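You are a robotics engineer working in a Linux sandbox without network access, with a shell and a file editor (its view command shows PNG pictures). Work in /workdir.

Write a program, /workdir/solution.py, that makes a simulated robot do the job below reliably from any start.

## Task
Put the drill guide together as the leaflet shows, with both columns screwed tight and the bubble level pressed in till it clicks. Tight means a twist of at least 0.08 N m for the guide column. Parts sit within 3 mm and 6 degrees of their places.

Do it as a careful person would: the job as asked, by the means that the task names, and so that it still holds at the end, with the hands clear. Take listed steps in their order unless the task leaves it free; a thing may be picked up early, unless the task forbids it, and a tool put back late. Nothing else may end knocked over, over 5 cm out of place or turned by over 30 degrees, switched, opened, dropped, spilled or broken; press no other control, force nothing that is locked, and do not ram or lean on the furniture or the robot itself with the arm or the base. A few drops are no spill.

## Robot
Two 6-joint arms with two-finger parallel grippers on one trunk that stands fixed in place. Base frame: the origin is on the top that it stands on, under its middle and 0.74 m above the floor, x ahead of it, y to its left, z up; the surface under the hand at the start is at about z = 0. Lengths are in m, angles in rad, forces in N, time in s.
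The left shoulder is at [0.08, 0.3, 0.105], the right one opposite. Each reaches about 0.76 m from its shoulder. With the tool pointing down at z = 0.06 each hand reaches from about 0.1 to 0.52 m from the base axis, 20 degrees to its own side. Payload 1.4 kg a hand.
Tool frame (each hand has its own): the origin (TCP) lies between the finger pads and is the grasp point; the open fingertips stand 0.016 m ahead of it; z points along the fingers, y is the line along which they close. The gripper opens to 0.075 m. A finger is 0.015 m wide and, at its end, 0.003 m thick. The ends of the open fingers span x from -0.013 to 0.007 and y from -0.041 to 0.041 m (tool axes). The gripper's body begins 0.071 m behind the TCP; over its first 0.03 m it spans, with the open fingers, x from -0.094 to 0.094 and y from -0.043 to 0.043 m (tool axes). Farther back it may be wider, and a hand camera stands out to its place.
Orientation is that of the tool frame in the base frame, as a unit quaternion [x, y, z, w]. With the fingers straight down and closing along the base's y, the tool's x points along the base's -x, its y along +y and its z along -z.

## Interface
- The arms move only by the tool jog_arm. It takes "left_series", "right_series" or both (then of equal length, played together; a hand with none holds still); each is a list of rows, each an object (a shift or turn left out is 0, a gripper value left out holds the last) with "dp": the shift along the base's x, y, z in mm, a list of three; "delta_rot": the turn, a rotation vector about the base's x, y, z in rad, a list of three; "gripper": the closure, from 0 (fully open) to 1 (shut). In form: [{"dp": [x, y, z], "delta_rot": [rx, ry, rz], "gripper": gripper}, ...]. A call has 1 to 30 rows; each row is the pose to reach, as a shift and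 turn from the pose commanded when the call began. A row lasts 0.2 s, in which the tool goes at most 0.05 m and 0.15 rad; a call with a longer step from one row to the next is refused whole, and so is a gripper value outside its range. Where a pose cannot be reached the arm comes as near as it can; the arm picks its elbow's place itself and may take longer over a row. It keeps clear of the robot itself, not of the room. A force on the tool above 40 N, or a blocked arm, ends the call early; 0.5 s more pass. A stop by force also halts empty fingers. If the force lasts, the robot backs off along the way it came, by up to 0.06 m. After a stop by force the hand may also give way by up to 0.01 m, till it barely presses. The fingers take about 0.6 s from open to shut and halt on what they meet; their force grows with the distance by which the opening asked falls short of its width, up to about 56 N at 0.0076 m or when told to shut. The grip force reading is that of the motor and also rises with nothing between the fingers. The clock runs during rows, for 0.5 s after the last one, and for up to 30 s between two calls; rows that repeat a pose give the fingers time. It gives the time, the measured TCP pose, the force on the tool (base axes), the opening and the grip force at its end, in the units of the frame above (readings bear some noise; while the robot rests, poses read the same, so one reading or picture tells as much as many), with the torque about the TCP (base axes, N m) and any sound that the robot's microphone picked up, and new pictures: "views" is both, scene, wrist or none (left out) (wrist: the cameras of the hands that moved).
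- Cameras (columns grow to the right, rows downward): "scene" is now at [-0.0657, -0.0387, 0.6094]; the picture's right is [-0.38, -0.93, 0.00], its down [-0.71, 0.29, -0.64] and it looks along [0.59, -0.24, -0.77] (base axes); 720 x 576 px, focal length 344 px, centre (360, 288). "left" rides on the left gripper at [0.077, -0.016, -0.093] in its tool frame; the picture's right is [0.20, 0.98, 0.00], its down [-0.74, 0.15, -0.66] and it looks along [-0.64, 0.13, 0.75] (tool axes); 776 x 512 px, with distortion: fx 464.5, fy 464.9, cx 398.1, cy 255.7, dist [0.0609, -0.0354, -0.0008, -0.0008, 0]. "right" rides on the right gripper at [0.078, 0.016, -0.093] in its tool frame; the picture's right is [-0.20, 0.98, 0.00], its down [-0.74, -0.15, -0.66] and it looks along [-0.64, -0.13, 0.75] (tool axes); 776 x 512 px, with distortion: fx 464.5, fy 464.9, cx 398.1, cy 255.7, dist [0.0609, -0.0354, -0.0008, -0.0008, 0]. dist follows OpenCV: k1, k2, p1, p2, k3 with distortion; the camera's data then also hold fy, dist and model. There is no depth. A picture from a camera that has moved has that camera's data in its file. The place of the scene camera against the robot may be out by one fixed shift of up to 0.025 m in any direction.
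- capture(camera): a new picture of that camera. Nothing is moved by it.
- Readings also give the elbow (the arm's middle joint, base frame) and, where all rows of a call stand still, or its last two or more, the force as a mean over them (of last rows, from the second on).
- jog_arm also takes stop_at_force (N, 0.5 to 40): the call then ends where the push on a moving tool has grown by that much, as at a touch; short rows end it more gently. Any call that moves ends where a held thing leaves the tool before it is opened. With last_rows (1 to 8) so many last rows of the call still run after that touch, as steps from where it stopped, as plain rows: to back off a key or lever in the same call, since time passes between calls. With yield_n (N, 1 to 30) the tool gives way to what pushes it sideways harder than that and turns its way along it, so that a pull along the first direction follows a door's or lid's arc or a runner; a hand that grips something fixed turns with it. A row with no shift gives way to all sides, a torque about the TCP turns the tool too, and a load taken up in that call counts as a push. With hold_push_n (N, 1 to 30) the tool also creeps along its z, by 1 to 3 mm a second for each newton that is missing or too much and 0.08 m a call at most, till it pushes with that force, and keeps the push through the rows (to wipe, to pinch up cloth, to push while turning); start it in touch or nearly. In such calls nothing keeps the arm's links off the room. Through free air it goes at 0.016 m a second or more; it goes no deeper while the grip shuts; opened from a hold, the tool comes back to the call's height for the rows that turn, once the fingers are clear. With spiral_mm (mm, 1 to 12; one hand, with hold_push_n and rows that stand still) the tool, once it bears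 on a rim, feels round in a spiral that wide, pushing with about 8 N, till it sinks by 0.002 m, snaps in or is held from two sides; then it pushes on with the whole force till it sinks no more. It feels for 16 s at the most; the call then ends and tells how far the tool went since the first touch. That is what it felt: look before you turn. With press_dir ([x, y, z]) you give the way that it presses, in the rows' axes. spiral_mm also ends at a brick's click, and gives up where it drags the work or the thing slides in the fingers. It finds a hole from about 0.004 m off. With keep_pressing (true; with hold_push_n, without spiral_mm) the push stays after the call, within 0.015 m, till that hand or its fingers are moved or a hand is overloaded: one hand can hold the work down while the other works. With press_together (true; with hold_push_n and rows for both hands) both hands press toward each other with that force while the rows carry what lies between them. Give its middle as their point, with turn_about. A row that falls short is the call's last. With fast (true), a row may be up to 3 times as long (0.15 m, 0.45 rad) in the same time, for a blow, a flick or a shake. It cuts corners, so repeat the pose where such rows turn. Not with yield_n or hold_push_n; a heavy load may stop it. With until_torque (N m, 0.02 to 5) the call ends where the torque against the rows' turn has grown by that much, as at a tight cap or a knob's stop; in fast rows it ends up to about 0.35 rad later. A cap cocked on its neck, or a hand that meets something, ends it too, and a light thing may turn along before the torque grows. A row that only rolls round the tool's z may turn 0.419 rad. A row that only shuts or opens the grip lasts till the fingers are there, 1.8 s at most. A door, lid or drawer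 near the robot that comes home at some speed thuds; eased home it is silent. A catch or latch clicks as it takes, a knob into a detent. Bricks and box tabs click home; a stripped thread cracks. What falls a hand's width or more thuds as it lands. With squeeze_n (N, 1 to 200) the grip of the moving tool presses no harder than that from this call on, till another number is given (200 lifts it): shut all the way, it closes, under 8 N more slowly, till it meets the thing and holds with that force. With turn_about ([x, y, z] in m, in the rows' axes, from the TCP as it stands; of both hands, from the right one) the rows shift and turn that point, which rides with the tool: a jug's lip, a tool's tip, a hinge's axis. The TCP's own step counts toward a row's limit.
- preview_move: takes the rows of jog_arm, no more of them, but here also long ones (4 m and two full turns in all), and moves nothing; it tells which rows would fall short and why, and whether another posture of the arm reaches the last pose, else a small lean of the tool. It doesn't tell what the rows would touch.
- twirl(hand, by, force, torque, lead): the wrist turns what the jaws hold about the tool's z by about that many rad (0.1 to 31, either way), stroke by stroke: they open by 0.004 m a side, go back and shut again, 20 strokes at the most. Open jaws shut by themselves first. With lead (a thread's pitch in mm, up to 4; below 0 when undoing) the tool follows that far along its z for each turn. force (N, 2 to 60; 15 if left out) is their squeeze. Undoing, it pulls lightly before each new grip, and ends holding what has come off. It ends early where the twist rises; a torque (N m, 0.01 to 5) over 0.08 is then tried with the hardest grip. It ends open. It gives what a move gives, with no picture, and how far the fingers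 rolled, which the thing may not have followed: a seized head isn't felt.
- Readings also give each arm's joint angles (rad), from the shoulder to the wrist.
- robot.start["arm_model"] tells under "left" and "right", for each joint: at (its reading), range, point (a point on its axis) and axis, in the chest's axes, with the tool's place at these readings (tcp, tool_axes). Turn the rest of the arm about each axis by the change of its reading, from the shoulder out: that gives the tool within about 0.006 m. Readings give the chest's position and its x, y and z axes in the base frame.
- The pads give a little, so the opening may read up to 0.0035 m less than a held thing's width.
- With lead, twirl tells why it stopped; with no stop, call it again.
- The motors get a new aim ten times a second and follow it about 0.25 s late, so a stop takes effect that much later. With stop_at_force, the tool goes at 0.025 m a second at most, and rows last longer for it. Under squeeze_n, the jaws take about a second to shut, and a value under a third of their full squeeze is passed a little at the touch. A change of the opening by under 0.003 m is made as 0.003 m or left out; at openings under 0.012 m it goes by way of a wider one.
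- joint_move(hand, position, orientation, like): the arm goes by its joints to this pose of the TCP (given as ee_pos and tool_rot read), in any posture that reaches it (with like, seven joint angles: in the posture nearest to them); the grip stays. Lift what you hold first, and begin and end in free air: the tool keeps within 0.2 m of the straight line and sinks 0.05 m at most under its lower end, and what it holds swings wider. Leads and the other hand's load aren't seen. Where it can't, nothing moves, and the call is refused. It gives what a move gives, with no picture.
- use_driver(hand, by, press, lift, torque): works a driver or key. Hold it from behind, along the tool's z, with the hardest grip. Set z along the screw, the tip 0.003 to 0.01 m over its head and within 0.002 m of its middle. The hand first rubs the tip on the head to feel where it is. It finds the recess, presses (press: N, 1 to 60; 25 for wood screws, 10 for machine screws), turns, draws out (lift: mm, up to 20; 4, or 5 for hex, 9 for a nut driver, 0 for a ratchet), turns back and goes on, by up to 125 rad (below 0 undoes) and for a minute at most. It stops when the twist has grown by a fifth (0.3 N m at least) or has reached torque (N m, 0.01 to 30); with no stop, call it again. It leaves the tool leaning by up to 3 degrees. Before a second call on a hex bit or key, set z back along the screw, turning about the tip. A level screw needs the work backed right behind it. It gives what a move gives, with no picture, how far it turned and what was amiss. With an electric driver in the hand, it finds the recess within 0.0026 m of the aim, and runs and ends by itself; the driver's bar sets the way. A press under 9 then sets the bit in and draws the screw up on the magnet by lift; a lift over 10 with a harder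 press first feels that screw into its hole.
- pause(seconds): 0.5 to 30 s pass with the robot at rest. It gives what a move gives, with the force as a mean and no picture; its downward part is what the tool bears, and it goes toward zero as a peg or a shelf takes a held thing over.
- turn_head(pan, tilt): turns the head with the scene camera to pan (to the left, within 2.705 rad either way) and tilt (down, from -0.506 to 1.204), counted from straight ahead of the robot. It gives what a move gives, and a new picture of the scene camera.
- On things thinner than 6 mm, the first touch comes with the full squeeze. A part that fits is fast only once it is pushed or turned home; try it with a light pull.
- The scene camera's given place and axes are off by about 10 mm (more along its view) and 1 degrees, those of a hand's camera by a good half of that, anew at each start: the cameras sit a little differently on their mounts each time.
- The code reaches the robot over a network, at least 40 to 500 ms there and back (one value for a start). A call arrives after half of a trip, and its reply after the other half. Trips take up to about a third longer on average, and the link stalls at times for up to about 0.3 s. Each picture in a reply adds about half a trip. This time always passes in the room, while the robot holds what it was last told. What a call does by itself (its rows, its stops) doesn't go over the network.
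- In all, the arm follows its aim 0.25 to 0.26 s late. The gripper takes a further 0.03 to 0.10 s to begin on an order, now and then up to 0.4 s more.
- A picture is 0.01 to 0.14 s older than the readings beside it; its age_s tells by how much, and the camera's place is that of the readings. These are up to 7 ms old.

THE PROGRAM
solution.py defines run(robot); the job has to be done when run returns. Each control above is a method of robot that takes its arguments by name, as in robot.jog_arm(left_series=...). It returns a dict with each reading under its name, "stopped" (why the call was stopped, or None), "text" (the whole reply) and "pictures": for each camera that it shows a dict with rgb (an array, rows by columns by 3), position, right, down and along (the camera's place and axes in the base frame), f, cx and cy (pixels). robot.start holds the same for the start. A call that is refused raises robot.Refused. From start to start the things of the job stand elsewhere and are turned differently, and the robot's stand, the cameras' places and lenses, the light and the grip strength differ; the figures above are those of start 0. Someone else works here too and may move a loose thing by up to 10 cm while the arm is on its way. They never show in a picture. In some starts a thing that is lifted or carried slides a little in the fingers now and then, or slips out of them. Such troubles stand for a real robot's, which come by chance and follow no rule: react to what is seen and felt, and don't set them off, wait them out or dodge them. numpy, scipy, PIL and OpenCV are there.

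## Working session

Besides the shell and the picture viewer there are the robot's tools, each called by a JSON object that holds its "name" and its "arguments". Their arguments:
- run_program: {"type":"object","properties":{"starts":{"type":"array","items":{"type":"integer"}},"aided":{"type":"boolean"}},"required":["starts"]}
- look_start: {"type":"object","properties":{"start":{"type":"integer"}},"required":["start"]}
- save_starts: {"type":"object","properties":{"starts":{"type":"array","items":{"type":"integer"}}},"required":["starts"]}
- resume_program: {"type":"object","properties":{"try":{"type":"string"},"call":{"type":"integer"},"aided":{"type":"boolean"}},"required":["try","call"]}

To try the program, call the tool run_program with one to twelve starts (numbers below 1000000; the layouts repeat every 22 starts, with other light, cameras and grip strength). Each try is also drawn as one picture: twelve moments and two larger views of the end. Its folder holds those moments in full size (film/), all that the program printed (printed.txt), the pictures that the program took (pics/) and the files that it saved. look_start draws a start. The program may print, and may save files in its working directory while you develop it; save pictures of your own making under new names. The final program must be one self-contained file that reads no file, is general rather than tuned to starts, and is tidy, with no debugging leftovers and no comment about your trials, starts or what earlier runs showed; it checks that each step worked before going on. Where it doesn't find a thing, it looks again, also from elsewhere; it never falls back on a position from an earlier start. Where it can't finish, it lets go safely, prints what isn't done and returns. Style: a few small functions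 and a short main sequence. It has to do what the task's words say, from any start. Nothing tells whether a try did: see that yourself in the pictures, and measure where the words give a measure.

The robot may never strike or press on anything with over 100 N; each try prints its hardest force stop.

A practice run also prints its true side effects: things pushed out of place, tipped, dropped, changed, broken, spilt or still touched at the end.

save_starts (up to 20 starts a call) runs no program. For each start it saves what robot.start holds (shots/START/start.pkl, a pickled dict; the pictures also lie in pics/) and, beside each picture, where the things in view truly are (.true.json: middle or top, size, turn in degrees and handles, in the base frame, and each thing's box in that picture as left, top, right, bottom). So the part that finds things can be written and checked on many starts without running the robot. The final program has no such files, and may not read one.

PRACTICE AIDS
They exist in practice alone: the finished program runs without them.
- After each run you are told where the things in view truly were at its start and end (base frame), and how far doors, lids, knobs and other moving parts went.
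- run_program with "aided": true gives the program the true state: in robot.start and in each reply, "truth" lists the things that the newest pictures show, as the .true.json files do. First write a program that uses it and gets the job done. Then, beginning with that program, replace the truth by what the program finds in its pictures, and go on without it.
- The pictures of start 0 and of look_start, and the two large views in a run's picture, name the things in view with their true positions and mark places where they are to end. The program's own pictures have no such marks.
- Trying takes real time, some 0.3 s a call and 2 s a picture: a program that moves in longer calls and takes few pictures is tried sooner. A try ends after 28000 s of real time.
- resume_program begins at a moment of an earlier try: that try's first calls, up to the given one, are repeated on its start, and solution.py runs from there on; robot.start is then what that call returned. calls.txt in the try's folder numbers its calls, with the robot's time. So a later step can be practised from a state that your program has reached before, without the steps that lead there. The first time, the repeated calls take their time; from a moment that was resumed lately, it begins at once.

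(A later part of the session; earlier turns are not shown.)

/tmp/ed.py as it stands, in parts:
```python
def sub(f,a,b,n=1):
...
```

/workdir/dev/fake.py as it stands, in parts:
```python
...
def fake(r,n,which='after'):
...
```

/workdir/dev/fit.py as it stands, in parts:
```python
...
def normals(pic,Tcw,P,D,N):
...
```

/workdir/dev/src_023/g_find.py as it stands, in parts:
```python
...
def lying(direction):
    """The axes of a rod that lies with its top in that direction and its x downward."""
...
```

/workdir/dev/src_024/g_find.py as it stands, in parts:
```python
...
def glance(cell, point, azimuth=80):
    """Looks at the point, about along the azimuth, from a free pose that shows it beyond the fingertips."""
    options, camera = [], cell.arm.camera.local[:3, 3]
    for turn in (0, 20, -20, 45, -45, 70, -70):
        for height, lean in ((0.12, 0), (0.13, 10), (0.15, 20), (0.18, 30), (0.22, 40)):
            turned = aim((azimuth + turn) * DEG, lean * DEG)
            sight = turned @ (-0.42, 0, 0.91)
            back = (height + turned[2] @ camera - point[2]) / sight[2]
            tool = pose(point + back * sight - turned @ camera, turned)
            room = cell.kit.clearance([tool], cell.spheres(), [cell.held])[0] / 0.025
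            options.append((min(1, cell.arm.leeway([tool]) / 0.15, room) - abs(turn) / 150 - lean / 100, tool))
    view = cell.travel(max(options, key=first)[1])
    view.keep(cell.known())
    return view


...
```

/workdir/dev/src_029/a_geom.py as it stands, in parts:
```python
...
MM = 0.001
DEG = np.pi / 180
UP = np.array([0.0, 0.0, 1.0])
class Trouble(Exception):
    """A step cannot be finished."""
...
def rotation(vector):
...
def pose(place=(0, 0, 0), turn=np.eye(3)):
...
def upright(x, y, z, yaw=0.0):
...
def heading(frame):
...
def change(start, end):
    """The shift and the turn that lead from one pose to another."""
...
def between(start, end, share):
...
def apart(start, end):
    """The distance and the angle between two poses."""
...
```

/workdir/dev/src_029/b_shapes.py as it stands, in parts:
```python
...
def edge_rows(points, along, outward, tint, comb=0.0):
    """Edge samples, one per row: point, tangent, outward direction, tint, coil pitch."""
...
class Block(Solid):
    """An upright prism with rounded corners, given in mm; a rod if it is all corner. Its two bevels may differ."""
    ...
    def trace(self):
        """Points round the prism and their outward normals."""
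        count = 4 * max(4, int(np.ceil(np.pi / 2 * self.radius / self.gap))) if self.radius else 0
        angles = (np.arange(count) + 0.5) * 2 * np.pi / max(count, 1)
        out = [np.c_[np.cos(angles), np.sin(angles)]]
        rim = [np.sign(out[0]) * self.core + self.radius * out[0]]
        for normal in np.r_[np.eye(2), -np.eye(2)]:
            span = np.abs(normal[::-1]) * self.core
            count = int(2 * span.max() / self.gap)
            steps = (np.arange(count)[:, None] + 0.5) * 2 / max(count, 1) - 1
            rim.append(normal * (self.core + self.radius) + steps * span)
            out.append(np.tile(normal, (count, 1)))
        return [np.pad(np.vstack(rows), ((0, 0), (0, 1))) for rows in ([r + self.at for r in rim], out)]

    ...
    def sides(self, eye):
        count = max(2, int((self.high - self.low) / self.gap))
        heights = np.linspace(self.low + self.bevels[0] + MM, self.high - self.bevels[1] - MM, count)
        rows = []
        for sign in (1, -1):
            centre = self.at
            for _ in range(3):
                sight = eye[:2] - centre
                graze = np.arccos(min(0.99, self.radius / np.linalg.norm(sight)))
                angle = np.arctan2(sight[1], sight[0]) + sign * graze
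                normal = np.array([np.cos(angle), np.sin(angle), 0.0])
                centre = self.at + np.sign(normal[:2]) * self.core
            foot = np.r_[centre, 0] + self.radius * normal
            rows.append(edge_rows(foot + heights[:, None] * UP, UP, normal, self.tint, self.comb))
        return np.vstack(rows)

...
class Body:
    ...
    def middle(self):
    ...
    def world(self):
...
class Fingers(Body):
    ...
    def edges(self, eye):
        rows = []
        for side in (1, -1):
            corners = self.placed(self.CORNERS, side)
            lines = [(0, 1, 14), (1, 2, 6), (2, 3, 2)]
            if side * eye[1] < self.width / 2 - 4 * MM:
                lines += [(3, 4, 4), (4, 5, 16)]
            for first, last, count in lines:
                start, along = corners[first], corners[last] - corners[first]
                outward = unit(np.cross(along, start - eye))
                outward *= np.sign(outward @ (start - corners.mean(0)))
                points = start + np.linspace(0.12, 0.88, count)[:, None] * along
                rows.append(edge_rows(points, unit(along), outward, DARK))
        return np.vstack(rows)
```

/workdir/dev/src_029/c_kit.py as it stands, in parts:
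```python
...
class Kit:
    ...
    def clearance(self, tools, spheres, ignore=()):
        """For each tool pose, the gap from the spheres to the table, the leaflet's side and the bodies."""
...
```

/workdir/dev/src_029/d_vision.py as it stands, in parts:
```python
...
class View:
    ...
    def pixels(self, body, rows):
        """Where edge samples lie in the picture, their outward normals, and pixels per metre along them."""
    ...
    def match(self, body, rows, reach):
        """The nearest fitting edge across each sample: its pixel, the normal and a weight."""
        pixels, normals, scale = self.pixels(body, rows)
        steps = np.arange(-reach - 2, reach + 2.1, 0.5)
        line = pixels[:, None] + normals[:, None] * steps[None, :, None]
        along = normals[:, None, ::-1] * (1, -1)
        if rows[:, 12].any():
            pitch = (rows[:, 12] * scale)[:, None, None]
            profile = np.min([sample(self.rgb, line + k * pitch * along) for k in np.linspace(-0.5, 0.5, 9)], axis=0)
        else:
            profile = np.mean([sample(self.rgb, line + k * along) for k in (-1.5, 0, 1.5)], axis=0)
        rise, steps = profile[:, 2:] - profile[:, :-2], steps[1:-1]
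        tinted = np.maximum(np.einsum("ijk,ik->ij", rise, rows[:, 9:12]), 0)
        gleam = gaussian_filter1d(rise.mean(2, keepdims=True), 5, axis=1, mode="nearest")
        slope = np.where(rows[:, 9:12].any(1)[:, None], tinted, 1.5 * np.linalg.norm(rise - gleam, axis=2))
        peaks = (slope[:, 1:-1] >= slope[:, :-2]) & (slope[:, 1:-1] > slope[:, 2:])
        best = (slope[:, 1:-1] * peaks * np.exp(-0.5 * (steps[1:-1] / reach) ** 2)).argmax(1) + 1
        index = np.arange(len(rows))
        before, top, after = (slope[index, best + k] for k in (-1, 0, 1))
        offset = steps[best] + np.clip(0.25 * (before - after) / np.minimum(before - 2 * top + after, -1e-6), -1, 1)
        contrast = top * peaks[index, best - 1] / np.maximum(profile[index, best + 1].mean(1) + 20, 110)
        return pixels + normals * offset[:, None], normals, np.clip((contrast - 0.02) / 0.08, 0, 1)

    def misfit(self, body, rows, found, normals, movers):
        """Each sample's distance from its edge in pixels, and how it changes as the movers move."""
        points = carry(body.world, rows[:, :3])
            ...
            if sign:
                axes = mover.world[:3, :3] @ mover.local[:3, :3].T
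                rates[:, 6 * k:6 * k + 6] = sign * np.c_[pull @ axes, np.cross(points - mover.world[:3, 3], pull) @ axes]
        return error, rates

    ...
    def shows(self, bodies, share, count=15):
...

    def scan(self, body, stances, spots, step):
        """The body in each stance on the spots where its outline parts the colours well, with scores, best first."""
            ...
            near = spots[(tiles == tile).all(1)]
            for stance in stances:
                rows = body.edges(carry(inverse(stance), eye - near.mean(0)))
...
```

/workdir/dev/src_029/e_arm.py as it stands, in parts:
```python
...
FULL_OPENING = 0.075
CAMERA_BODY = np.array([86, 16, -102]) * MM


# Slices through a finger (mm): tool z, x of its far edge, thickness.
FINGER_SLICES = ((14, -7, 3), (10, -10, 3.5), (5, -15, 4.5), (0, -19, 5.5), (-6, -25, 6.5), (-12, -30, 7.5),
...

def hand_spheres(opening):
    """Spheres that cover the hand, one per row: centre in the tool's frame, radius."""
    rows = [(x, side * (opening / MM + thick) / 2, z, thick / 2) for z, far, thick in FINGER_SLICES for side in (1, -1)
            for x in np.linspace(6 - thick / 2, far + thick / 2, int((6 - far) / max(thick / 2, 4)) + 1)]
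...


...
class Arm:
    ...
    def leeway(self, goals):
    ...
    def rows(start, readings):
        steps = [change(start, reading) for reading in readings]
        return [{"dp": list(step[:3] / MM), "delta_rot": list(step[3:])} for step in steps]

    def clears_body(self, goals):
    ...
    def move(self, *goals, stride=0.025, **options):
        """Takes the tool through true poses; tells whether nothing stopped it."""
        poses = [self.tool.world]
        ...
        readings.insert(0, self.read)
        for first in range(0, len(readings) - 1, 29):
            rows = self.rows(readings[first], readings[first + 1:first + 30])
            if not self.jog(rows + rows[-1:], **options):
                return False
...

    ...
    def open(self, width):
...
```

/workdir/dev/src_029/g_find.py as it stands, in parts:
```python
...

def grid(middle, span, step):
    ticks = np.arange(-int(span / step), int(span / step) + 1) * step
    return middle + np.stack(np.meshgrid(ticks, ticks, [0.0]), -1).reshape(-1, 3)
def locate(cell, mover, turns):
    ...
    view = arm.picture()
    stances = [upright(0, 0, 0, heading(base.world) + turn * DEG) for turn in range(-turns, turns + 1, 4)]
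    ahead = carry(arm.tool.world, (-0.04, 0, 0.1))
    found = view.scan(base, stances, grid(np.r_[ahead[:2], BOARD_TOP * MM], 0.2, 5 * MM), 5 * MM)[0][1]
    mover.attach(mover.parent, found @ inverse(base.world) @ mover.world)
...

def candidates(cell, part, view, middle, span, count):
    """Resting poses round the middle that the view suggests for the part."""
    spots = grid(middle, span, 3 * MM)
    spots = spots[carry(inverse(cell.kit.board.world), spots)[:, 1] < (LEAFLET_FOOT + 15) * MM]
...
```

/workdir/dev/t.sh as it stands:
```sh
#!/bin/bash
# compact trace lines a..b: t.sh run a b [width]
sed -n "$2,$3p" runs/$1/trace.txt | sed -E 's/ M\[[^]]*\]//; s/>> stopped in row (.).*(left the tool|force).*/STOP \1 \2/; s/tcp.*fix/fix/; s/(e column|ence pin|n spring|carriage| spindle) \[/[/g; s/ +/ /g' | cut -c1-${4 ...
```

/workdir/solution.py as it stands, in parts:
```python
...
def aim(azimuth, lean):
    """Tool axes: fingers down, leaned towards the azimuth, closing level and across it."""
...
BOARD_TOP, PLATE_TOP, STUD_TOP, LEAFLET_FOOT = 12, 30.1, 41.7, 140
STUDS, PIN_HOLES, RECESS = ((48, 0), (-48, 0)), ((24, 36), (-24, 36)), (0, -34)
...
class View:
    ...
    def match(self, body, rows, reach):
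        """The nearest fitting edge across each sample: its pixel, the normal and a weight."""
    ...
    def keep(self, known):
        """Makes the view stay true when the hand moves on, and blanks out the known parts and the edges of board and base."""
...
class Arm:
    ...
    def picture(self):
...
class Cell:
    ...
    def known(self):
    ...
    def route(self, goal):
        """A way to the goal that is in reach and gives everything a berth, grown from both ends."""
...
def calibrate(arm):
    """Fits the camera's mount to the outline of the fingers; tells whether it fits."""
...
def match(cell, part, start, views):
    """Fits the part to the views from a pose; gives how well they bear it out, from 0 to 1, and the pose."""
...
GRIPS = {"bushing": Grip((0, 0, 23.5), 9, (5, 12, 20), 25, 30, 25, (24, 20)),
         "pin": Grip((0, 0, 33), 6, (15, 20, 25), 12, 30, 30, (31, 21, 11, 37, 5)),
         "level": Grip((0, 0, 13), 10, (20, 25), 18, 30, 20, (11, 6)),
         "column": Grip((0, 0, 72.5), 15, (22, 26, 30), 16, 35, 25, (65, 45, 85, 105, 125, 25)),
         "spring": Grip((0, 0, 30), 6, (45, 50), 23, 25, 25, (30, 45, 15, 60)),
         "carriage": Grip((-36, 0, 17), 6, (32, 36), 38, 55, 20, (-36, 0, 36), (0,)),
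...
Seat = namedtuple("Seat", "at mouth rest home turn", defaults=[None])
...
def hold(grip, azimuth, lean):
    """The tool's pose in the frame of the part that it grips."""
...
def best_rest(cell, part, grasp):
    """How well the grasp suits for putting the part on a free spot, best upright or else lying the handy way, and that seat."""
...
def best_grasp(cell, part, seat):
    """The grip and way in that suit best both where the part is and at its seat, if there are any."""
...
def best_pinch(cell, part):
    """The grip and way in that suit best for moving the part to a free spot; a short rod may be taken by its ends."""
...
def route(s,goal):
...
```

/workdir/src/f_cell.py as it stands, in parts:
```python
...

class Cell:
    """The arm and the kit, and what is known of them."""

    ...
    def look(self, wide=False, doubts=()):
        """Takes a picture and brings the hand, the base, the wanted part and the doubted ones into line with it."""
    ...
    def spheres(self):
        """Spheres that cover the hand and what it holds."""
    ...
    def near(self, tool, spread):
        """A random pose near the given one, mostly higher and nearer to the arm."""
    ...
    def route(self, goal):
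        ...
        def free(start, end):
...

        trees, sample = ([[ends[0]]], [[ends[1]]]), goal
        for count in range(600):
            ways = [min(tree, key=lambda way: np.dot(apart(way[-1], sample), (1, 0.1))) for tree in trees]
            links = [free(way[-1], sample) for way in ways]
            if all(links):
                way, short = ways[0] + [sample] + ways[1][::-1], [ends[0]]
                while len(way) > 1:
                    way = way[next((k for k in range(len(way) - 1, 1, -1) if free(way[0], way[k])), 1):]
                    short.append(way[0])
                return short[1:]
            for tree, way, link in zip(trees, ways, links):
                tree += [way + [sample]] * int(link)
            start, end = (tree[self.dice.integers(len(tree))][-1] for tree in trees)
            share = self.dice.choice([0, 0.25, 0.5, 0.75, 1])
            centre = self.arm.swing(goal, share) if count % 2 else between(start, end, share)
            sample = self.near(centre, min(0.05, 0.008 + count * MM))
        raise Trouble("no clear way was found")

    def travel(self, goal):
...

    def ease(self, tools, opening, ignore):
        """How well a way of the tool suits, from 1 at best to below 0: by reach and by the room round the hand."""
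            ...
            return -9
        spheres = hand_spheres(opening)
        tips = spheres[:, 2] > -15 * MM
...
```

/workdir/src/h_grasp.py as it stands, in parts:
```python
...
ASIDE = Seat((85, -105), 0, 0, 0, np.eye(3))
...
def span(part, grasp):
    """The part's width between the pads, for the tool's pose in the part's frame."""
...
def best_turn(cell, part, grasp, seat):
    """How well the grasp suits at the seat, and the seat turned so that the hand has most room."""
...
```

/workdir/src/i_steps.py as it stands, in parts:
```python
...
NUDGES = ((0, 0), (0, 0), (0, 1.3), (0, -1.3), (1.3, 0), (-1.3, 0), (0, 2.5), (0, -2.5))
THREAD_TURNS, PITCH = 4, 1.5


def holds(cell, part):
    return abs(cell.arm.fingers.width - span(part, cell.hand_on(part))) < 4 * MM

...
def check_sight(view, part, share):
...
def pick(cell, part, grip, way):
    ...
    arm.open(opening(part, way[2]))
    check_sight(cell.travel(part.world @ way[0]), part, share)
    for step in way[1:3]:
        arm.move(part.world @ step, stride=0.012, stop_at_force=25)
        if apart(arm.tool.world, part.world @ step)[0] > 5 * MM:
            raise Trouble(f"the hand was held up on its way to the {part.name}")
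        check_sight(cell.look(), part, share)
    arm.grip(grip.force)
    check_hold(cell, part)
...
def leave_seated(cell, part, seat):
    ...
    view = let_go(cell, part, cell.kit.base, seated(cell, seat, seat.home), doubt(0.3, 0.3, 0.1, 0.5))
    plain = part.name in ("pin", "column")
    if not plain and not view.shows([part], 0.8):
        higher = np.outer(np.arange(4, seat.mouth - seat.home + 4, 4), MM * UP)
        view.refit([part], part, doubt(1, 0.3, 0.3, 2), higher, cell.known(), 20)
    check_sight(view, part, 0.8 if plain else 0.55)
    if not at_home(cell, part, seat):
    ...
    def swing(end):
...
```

```bash
cd /workdir; cp -r src dev/src_032; cat /tmp/ed.py; awk 'length>120 {print FILENAME":"FNR": "$0}' src/*.py; cat src/*.py > /tmp/all.py; python - <<'E'
import ast,re
s=open('/tmp/all.py').read(); t=ast.parse(s)
names=[]
for n in ast.walk(t):
    if isinstance(n,(ast.FunctionDef,ast.ClassDef)): names.append(n.name)
for n in t.body:
    if isinstance(n,ast.Assign):
        for x in ast.walk(n.targets[0]):
            if isinstance(x,ast.Name): names.append(x.id)
for n in set(names):
    if len(re.findall(r'\b'+n+r'\b',s))<2: print('unused',n)
top={n.name for n in t.body if isinstance(n,(ast.FunctionDef,ast.ClassDef))}
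for f in ast.walk(t):
    if isinstance(f,ast.FunctionDef):
        loc={x.id for x in ast.walk(f) if isinstance(x,ast.Name) and isinstance(x.ctx,ast.Store)}|{a.arg for a in f.args.args}
        if loc&top: print('shadow',f.name,loc&top)
        used={x.id for x in ast.walk(f) if isinstance(x,ast.Name) and isinstance(x.ctx,ast.Load)}
        un=[x for x in loc if x not in used and x not in('_','self')]
        if un: print('unused local',f.name,un)
print(sorted([(f.end_lineno-f.lineno+1,f.name) for f in ast.walk(t) if isinstance(f,ast.FunctionDef)])[-10:])
E
```

```text
def sub(f,a,b,n=1):
    f='/workdir/src/'+f; s=open(f).read(); assert s.count(a)==n,(f,a,s.count(a)); open(f,'w').write(s.replace(a,b))
src/b_shapes.py:104:         points = self.rim + np.where((front > above)[:, None], self.high * UP + self.bevels[1] * self.out, self.low * UP)
src/c_kit.py:19:     "level": ([Block(8.9, 0, 15.4, YELLOW, bevel=0.9, gap=1.5), Block(6.9, 15.2, 15.4, GREEN, bevel=0.01, gap=1.5)], []),
src/c_kit.py:62:         """How far the part, in that pose, is from resting on something: with its foot, or on both sides of its middle."""
src/d_vision.py:103:                 rates[:, 6 * k:6 * k + 6] = sign * np.c_[pull @ axes, np.cross(points - mover.world[:3, 3], pull) @ axes]
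src/d_vision.py:107:         """Moves the doubted bodies so that the edges of the bodies lie on those of this picture and any further ones."""
src/d_vision.py:157:         """Makes the view stay true when the hand moves on, and blanks out the known parts and the edges of board and base."""
src/d_vision.py:190:                 gain = np.where(rows[:, 9:12].any(1), (contrast * rows[:, 9:12]).sum(2), 2.5 * contrast.std(2) + 0.4 * np.abs(contrast.mean(2)))
src/f_cell.py:99:             return (self.kit.clearance(poses, spheres, [self.held]) >= need).all() and self.arm.leeway(poses[::-2]) > 0.02
src/g_find.py:60:             ease = min(1, cell.arm.leeway([tool]) / 0.15, cell.kit.clearance([tool], cell.spheres(), [cell.held])[0] / 0.025)
src/g_find.py:172:     """Looks round the point and, if something there is like the part, at that from two sides; gives its odds and pose."""
src/h_grasp.py:101:     """How well the grasp suits for putting the part on a free spot, best upright or else lying the handy way, and that seat."""
src/h_grasp.py:103:         return max((best_turn(cell, part, grasp, ASIDE._replace(turn=rotation(turn * UP))) for turn in (0, np.pi)), key=first)
src/h_grasp.py:106:     rests = [(lying(turn * DEG), radius, 1.2 + 2 * cell.laid_out + abs(turn + 65) / 100) for turn in range(-245, 115, 15)]
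src/h_grasp.py:107:     rests += [(rotation(turn * DEG * UP), 0, abs(turn - 75) / 400) for turn in range(-180, 180, 15) if part.name != "spindle"]
src/h_grasp.py:121:     """The easiest option that the robot can take, varied after misses: its grip, and its way in as poses in the part's frame."""
src/i_steps.py:343:     (bushing,), (level,), (carriage,), (spindle,) = (parts[name] for name in ("bushing", "level", "carriage", "spindle"))
unused run
shadow hand_spheres {'opening'}
shadow grid {'span'}
shadow locate {'stances'}
shadow candidates {'span'}
shadow trace {'span', 'steps'}
shadow sides {'centre', 'foot'}
shadow edges {'first'}
shadow match {'line', 'steps'}
shadow scan {'stances'}
shadow rows {'steps'}
shadow move {'first'}
shadow route {'sample', 'centre'}
shadow ease {'opening'}
[(18, 'pick'), (19, 'stroke'), (21, 'lift'), (22, 'fit_level'), (22, 'look'), (22, 'match'), (23, 'scan'), (24, 'recover'), (25, 'fit'), (30, 'route')]
```

```bash
cd /workdir; cat > /tmp/e1.py <<'E'
exec(open('/tmp/ed.py').read())
f='b_shapes.py'
sub(f,'''        points = self.rim + np.where((front > above)[:, None], self.high * UP + self.bevels[1] * self.out, self.low * UP)
''','''        lip = self.high * UP + self.bevels[1] * self.out
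        points = self.rim + np.where((front > above)[:, None], lip, self.low * UP)
''')
sub(f,'''            span = np.abs(normal[::-1]) * self.core
            count = int(2 * span.max() / self.gap)
            steps = (np.arange(count)[:, None] + 0.5) * 2 / max(count, 1) - 1
            rim.append(normal * (self.core + self.radius) + steps * span)
''','''            half = np.abs(normal[::-1]) * self.core
            count = int(2 * half.max() / self.gap)
            shares = (np.arange(count)[:, None] + 0.5) * 2 / max(count, 1) - 1
            rim.append(normal * (self.core + self.radius) + shares * half)
''')
sub(f,'''            centre = self.at
            for _ in range(3):
                sight = eye[:2] - centre
''','''            corner = self.at
            for _ in range(3):
                sight = eye[:2] - corner
''')
sub(f,'''                centre = self.at + np.sign(normal[:2]) * self.core
            foot = np.r_[centre, 0] + self.radius * normal
            rows.append(edge_rows(foot + heights[:, None] * UP, UP, normal, self.tint, self.comb))
''','''                corner = self.at + np.sign(normal[:2]) * self.core
            points = np.r_[corner, 0] + self.radius * normal + heights[:, None] * UP
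            rows.append(edge_rows(points, UP, normal, self.tint, self.comb))
''')
sub(f,'''            for first, last, count in lines:
                start, along = corners[first], corners[last] - corners[first]
''','''            for one, other, count in lines:
                start, along = corners[one], corners[other] - corners[one]
''')
f='c_kit.py'
sub(f,'''gap=1.5), Block(6.9, 15.2''','''gap=1.5),
               Block(6.9, 15.2''')
sub(f,'"""How far the part, in that pose, is from resting on something: with its foot, or on both sides of its middle."""','"""How far the part, in that pose, is from resting with its foot or on both sides of its middle."""')
f='d_vision.py'
sub(f,'''        steps = np.arange(-reach - 2, reach + 2.1, 0.5)
        line = pixels[:, None] + normals[:, None] * steps[None, :, None]
''','''        offsets = np.arange(-reach - 2, reach + 2.1, 0.5)
        cut = pixels[:, None] + normals[:, None] * offsets[None, :, None]
''')
sub(f,'sample(self.rgb, line + k','sample(self.rgb, cut + k',2)
sub(f,'rise, steps = profile[:, 2:] - profile[:, :-2], steps[1:-1]','rise, offsets = profile[:, 2:] - profile[:, :-2], offsets[1:-1]')
sub(f,'(steps[1:-1] / reach)','(offsets[1:-1] / reach)')
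sub(f,'offset = steps[best] +','offset = offsets[best] +')
sub(f,'''                axes = mover.world[:3, :3] @ mover.local[:3, :3].T
                rates[:, 6 * k:6 * k + 6] = sign * np.c_[pull @ axes, np.cross(points - mover.world[:3, 3], pull) @ axes]
''','''                axes, levers = mover.world[:3, :3] @ mover.local[:3, :3].T, points - mover.world[:3, 3]
                rates[:, 6 * k:6 * k + 6] = sign * np.c_[pull @ axes, np.cross(levers, pull) @ axes]
''')
sub(f,'"""Moves the doubted bodies so that the edges of the bodies lie on those of this picture and any further ones."""','"""Moves the doubted bodies till the edges of the bodies lie on those of this picture and any others."""')
sub(f,'"""Makes the view stay true when the hand moves on, and blanks out the known parts and the edges of board and base."""','"""Makes the view stay true when the hand moves on, and blanks out what the known bodies explain."""')
sub(f,'def scan(self, body, stances, spots, step):','def scan(self, body, frames, spots, step):')
sub(f,'for stance in stances:','for stance in frames:')
sub(f,'''                gain = np.where(rows[:, 9:12].any(1), (contrast * rows[:, 9:12]).sum(2), 2.5 * contrast.std(2) + 0.4 * np.abs(contrast.mean(2)))
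''','''                untinted = 2.5 * contrast.std(2) + 0.4 * np.abs(contrast.mean(2))
                gain = np.where(rows[:, 9:12].any(1), (contrast * rows[:, 9:12]).sum(2), untinted)
''')
f='e_arm.py'
sub(f,'''CAMERA_BODY = np.array([86, 16, -102]) * MM


#''','''CAMERA_BODY = np.array([86, 16, -102]) * MM

#''')
sub(f,'def hand_spheres(opening):','def hand_spheres(width):')
sub(f,'(opening / MM + thick)','(width / MM + thick)')
sub(f,'''        steps = [change(start, reading) for reading in readings]
        return [{"dp": list(step[:3] / MM), "delta_rot": list(step[3:])} for step in steps]
''','''        changes = [change(start, reading) for reading in readings]
        return [{"dp": list(step[:3] / MM), "delta_rot": list(step[3:])} for step in changes]
''')
sub(f,'''        for first in range(0, len(readings) - 1, 29):
            rows = self.rows(readings[first], readings[first + 1:first + 30])
''','''        for k in range(0, len(readings) - 1, 29):
            rows = self.rows(readings[k], readings[k + 1:k + 30])
''')
f='f_cell.py'
sub(f,'''            return (self.kit.clearance(poses, spheres, [self.held]) >= need).all() and self.arm.leeway(poses[::-2]) > 0.02
''','''            clear = (self.kit.clearance(poses, spheres, [self.held]) >= need).all()
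            return clear and self.arm.leeway(poses[::-2]) > 0.02
''')
sub(f,'''        trees, sample = ([[ends[0]]], [[ends[1]]]), goal
        for count in range(600):
            ways = [min(tree, key=lambda way: np.dot(apart(way[-1], sample), (1, 0.1))) for tree in trees]
            links = [free(way[-1], sample) for way in ways]
            if all(links):
                way, short = ways[0] + [sample] + ways[1][::-1], [ends[0]]
                while len(way) > 1:
                    way = way[next((k for k in range(len(way) - 1, 1, -1) if free(way[0], way[k])), 1):]
                    short.append(way[0])
                return short[1:]
            for tree, way, link in zip(trees, ways, links):
                tree += [way + [sample]] * int(link)
''','''        trees, via = ([[ends[0]]], [[ends[1]]]), goal
        for count in range(600):
            ways = [min(tree, key=lambda way: np.dot(apart(way[-1], via), (1, 0.1))) for tree in trees]
            links = [free(way[-1], via) for way in ways]
            if all(links):
                return shortened(ways[0] + [via] + ways[1][::-1], free)
            for tree, way, link in zip(trees, ways, links):
                tree += [way + [via]] * int(link)
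''')
sub(f,'''            centre = self.arm.swing(goal, share) if count % 2 else between(start, end, share)
            sample = self.near(centre, min(0.05, 0.008 + count * MM))
''','''            middle = self.arm.swing(goal, share) if count % 2 else between(start, end, share)
            via = self.near(middle, min(0.05, 0.008 + count * MM))
''')
sub(f,'''class Cell:
''','''def shortened(way, free):
    """The poses of a way that are left after its first when every free short cut is taken."""
    if len(way) < 2:
        return []
    ahead = next((k for k in range(len(way) - 1, 1, -1) if free(way[0], way[k])), 1)
    return [way[ahead]] + shortened(way[ahead:], free)


class Cell:
''')
sub(f,'def ease(self, tools, opening, ignore):','def ease(self, tools, width, ignore):')
sub(f,'spheres = hand_spheres(opening)','spheres = hand_spheres(width)')
f='g_find.py'
sub(f,'''def grid(middle, span, step):
    ticks = np.arange(-int(span / step), int(span / step) + 1) * step''','''def grid(middle, extent, step):
    ticks = np.arange(-int(extent / step), int(extent / step) + 1) * step''')
sub(f,'''    stances = [upright(0, 0, 0, heading(base.world) + turn * DEG)''','''    frames = [upright(0, 0, 0, heading(base.world) + turn * DEG)''')
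sub(f,'view.scan(base, stances, grid','view.scan(base, frames, grid')
sub(f,'def candidates(cell, part, view, middle, span, count):','def candidates(cell, part, view, middle, extent, count):')
sub(f,'grid(middle, span, 3 * MM)','grid(middle, extent, 3 * MM)')
sub(f,'''            ease = min(1, cell.arm.leeway([tool]) / 0.15, cell.kit.clearance([tool], cell.spheres(), [cell.held])[0] / 0.025)
''','''            room = cell.kit.clearance([tool], cell.spheres(), [cell.held])[0]
            ease = min(1, cell.arm.leeway([tool]) / 0.15, room / 0.025)
''')
sub(f,'"""Looks round the point and, if something there is like the part, at that from two sides; gives its odds and pose."""','"""Looks round the point and at anything there like the part from two more sides; gives its odds and pose."""')
f='h_grasp.py'
sub(f,'''    """How well the grasp suits for putting the part on a free spot, best upright or else lying the handy way, and that seat."""
    if part.name == "carriage":
        return max((best_turn(cell, part, grasp, ASIDE._replace(turn=rotation(turn * UP))) for turn in (0, np.pi)), key=first)
''','''    """How well the grasp suits for standing or else laying the part on a free spot, and that seat."""
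    if part.name == "carriage":
        seats = [ASIDE._replace(turn=rotation(turn * UP)) for turn in (0, np.pi)]
        return max((best_turn(cell, part, grasp, seat) for seat in seats), key=first)
''')
sub(f,'''    rests = [(lying(turn * DEG), radius, 1.2 + 2 * cell.laid_out + abs(turn + 65) / 100) for turn in range(-245, 115, 15)]
    rests += [(rotation(turn * DEG * UP), 0, abs(turn - 75) / 400) for turn in range(-180, 180, 15) if part.name != "spindle"]
''','''    rests = [(lying(turn * DEG), radius, 1.2 + 2 * cell.laid_out + abs(turn + 65) / 100)
             for turn in range(-245, 115, 15)]
    if part.name != "spindle":
        rests += [(rotation(turn * DEG * UP), 0, abs(turn - 75) / 400) for turn in range(-180, 180, 15)]
''')
sub(f,'''"""The easiest option that the robot can take, varied after misses: its grip, and its way in as poses in the part's frame."""''','''"""The easiest option that the robot can take, varied after misses: its grip and way in, in the part's frame."""''')
f='i_steps.py'
sub(f,'''    (bushing,), (level,), (carriage,), (spindle,) = (parts[name] for name in ("bushing", "level", "carriage", "spindle"))
''','''    bushing, level, carriage, spindle = (parts[name][0] for name in ("bushing", "level", "carriage", "spindle"))
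''')
sub(f,'''THREAD_TURNS, PITCH = 4, 1.5
''','''THREAD_TURNS, PITCH = 4, 1.5
# The share of a seated part's outline that has to show; a plain rod's sides match at any height, so it needs more.
SEEN_AT_HOME = {"bushing": 0.5, "pin": 0.8, "level": 0.55, "column": 0.72, "spring": 0.45, "carriage": 0.55,
                "spindle": 0.42}
''')
sub(f,'''    plain = part.name in ("pin", "column")
    if not plain and not view.shows([part], 0.8):''','''    if part.name not in ("pin", "column") and not view.shows([part], 0.8):''')
sub(f,'check_sight(view, part, 0.8 if plain else 0.55)','check_sight(view, part, SEEN_AT_HOME[part.name])')
sub(f,'''    check_sight(cell.travel(part.world @ way[0]), part, share)
    for step in way[1:3]:
        arm.move(part.world @ step, stride=0.012, stop_at_force=25)
        if apart(arm.tool.world, part.world @ step)[0] > 5 * MM:
            raise Trouble(f"the hand was held up on its way to the {part.name}")
        check_sight(cell.look(), part, share)
''','''    view = cell.travel(part.world @ way[0])
    for step in way[1:3]:
        check_sight(view, part, share)
        arm.move(part.world @ step, stride=0.012, stop_at_force=25)
        if apart(arm.tool.world, part.world @ step)[0] > 5 * MM:
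            raise Trouble(f"the hand was held up on its way to the {part.name}")
        view = cell.look()
''')
E
python /tmp/e1.py; awk 'length>120 {print FILENAME":"FNR": "$0}' src/*.py; dev/t.sh 025_start20 1 2000 200 | grep -B12 -A12 'colu178/0.75' | cut -c1-150 | head -50; grep -n -A3 'pic' runs/032_start56/trace.txt | sed -n '1,1p' >/dev/null; dev/t.sh 032_start56 1 2000 | grep -n -A14 '== carry_over level' | head -40
```

```text
 pic113 gauge fix[ 0. 0.5 -0.6] boar42/1.00 base40/0.97 pin53/0.87 pin19/0.95 stan115/1.00 spin100/0.65 colu91/0.43
 held [47.6 1.3 37. ] t 0 [185. -49. 87.] y-2.0 t0 | [ 450. -102. 124.] y-23.0 t3
 [273] t409 n2 dp[ 0.6 -0.7 -2.5] dr[-0.4 0.1 -0.1] stop_at_force=12 -> [455.6 -94.1 141.7] F[-0.3 0. -2.1] w15.2 gf34.2
 pic114 gauge fix[-0.2 0.5 -0.3] boar42/1.00 base40/0.97 pin53/0.91 pin23/1.00 stan115/1.00 spin100/0.68 colu91/0.40
 held [48.2 0.8 33.7] t 0 [185. -49. 87.] y-2.0 t0 | [ 450. -102. 121.] y-23.0 t4
== leave_seated column [48 0]
== let_go column base
 [275] t412 n2 dp[0 0 0] dr[0. 0. 0.] g0.56 -> [457. -93.5 141.7] F[2.5 1.2 0.4] w33.2 gf0.1
 [276] t413 n4 dp[-11.7 -19.2 10.8] dr[ 0. -0. -0.] -> [ 447. -112.8 153.4] F[6.5 2.5 2.1] w33.2 gf0.0
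 pic115 let_go fix[-0.1 2.1 0.1] boar46/0.98 base44/0.98 bush12/1.00 pin53/0.92 pin41/1.00 colu178/0.61 carr10/1.00 stan116/1.00 spin78/0.62
 column [47.9 0. 35.9] r[ 0.2 -0.6 -18.3] [185. -49. 87.] y-2.0 t0 | [ 449. -104. 117.] y-23.0 t2
 [278] t416 n4 dp[-11.7 -19.2 10.8] dr[ 0. -0. -0.] -> [ 435.5 -131.4 164. ] F[1. 1.2 0.2] w33.2 gf0.1
 pic116 let_go fix[-0.5 0.3 0.3] boar53/0.79 base60/1.00 bush46/0.91 pin53/0.94 pin55/0.89 colu178/0.75 carr35/1.00 stan116/1.00 spin72/0.65
 column [47.9 0. 36.5] r[ 0.5 -0.5 -18.3] [185. -49. 87.] y-2.0 t0 | [ 448. -107. 117.] y-23.0 t0
 !! leave_seated the column is not where it should be
== recover column [48 0]
 [280] t418 n2 dp[0 0 0] dr[0. 0. 0.] g0.56 -> [ 435.5 -131.4 164. ] F[1.6 1.1 0.6] w33.2 gf0.0
 [281] t420 n5 dp[-18.7 -30.6 17.4] dr[ 0. -0.1 -0. ] -> [ 417.2 -161.2 180. ] F[2.1 1. 1.4] w33.2 gf0.1
 [282] t422 n2 dp[0 0 0] dr[0. 0. 0.] g0.20 -> [ 416. -161.7 179.6] F[2.7 0.4 0.9] w60.0 gf0.1
== find column
 route [array([ 435., -168., 150.])] cpu 0.0
 [283] t424 n3 dp[ 22.1 -5.9 -29.5] dr[-2.4 3.3 1.4] -> [ 439.3 -166.5 150.8] F[-2.3 -0.5 -1. ] w60.0 gf0.1
 pic117 find fix[ 0.4 -0.2 1. ] boar74/1.00 base181/0.76 bush72/0.97 pin54/0.94 pin54/0.91 leve69/0.94 carr127/1.00 stan76/1.00
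 route [array([ 329., -168., 220.])] cpu 0.0
 [285] t457 n8 dp[-108.2 -2. 68.3] dr[ 12.3 -14.4 -39.4] -> [ 331.4 -170.8 219. ] F[1.4 0.1 1.3] w60.0 gf0.1
256:== carry_over level [ 0 -34]
257-== lift level
258- [158] t299 n4 dp[ 0.2 0. 30. ] dr[ 0. -0. 0.] -> [ 451.6 -206.8 79.3] F[ 0.4 0. -0.3] w16.7 gf27.2
259- pic65 lift fix[ 0.9 -0.6 -0.1] boar87/1.00 base161/0.84 bush26/1.00 pin23/0.91 carr60/1.00 stan60/1.00 spin36/0.61 leve59/0.51
260- held [ 50.8 -86.1 48.5] t 1 le level [ 453. -203. 68.] y-1.0 t0
261- yaw 0.98 30.0
262- route [array([ 405., -157., 81.])] cpu 0.0
263- [160] t302 n6 dp[-46.8 51.8 0.3] dr[-0. 0.3 29.5] -> [ 404.8 -157.1 79.4] F[-3. -0.1 -1.1] w16.7 gf26.6
264- pic66 lift fix[-0.5 -0.2 0.1] boar17/1.00 base219/0.80 bush23/0.74 pin28/1.00 pin48/0.83 carr173/1.00 stan107/0.99 spin35/0.49 leve60/0.57
265- held [ 0.5 -36.2 47.7] t 0 le level [ 405. -153. 67.] y28.0 t1
266-== insert level [ 0 -34]
267- [162] t305 n3 dp[ -0.4 2. -14.6] dr[0.5 0.2 0.3] -> [ 404.7 -154.6 67.3] F[0.5 0. 1.2] w16.7 gf26.9
268- pic67 insert fix[-0.3 -0.2 -0.3] boar16/1.00 base208/0.73 bush20/0.90 pin31/1.00 pin31/0.87 carr142/1.00 stan100/0.98 spin23/0.74 leve60/0.48
269- held [ 0.1 -33.6 35.4] t 0 le level [ 404. -150. 55.] y28.0 t1
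270- [164] t307 n3 dp[-0.1 -0.3 -8. ] dr[-0.2 0.1 -0.2] stop_at_force=12 -> [ 404.1 -153.5 59. ] F[-0.9 -0.6 -0.2] w16.7 gf26.8
```

```bash
cd /workdir; cat > /tmp/q1.py <<'E'
exec(open('/workdir/dev/fake.py').read())
import time
c,e=fake('032_start56',47,'before'); c.wanted=c.kit.parts['level'][0]; v=c.look(wide=True); print({b.name:(n,round(s,2)) for b,(n,s) in v.support.items() if n})
print(len(c.route(pose((0.33,-0.26,0.15),aim(50*DEG,25*DEG)))), len(c.route(pose((0.2,-0.2,0.1),aim(80*DEG,5*DEG)))))
lv=c.wanted; print(best_grasp(c,lv,Seat(RECESS,PLATE_TOP,28,25.5))[0]); lv.stray=True; print(best_pinch(c,lv)[0])
car=c.kit.parts['carriage'][0]; print(best_rest(c,car,hold(GRIPS['carriage'],0,32))[0])
c,e=fake('032_start56',49); c.lost=lv=c.kit.parts['level'][0]; v=c.arm.picture(); v.keep(c.known()); s=candidates(c,lv,v,lv.middle,0.1,3); print([np.round(match(c,lv,x,[v])[0],2) for x in s])
c,e=fake('032_start56',1,'after'); print(calibrate(c.arm)); print(len(steps(c)))
E
python /tmp/q1.py && cat src/*.py > solution.py && python -m py_compile solution.py && cp solution.py dev/final_a.py
```

```text
{'board': (69, np.float64(0.74)), 'base': (30, np.float64(0.87)), 'level': (94, np.float64(0.54)), 'carriage': (103, np.float64(0.98)), 'stand': (26, np.float64(1.0)), 'spindle': (1, np.float64(1.0))}
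1 2
Grip(point=(0, 0, 13), depth=10, leans=(20, 25), width=18, force=30, lift=20, sides=(11, 6), azimuths=range(-180, 180, 10), roll=0)
Grip(point=(0, 0, 11), depth=8.5, leans=(55, 52, 58, 62, 68), width=18, force=30, lift=30, sides=(11, 6), azimuths=range(-180, 180, 10), roll=0)
1.0
[np.float64(0.85), np.float64(0.85), np.float64(0.87)]
Traceback (most recent call last):
  File "/tmp/q1.py", line 8, in <module>
    c,e=fake('032_start56',1,'after'); print(calibrate(c.arm)); print(len(steps(c)))
        ~~~~^^^^^^^^^^^^^^^^^^^^^^^^^
  File "<string>", line 8, in fake
IndexError: list index out of range
```

```bash
cd /workdir; sed -i "s/fake('032_start56',1,'after')/fake('032_start56',4,'after')/" /tmp/q1.py; python /tmp/q1.py | tail -2 && cat src/*.py > solution.py && python -m py_compile solution.py && cp solution.py dev/final_a.py; wc -l solution.py; tail -20 solution.py
```

```text
True
12
1617 solution.py
                touch_down(cell)
    cell.held = None
    cell.arm.open(0.05)
    cell.travel(pose((0.33, -0.26, 0.15), aim(50 * DEG, 25 * DEG)))


def run(robot):
    cell = Cell(robot)
    left = steps(cell)
    try:
        while left:
            _, step, *arguments = left[0]
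            step(cell, *arguments)
            left.pop(0)
    except (Trouble, robot.Refused) as trouble:
        print(f"Stopped because {trouble}. Not done:", ", ".join(step[0] for step in left))
    try:
        retire(cell)
    except (Trouble, robot.Refused) as trouble:
        print(f"The hand could not be taken clear because {trouble}.")
```

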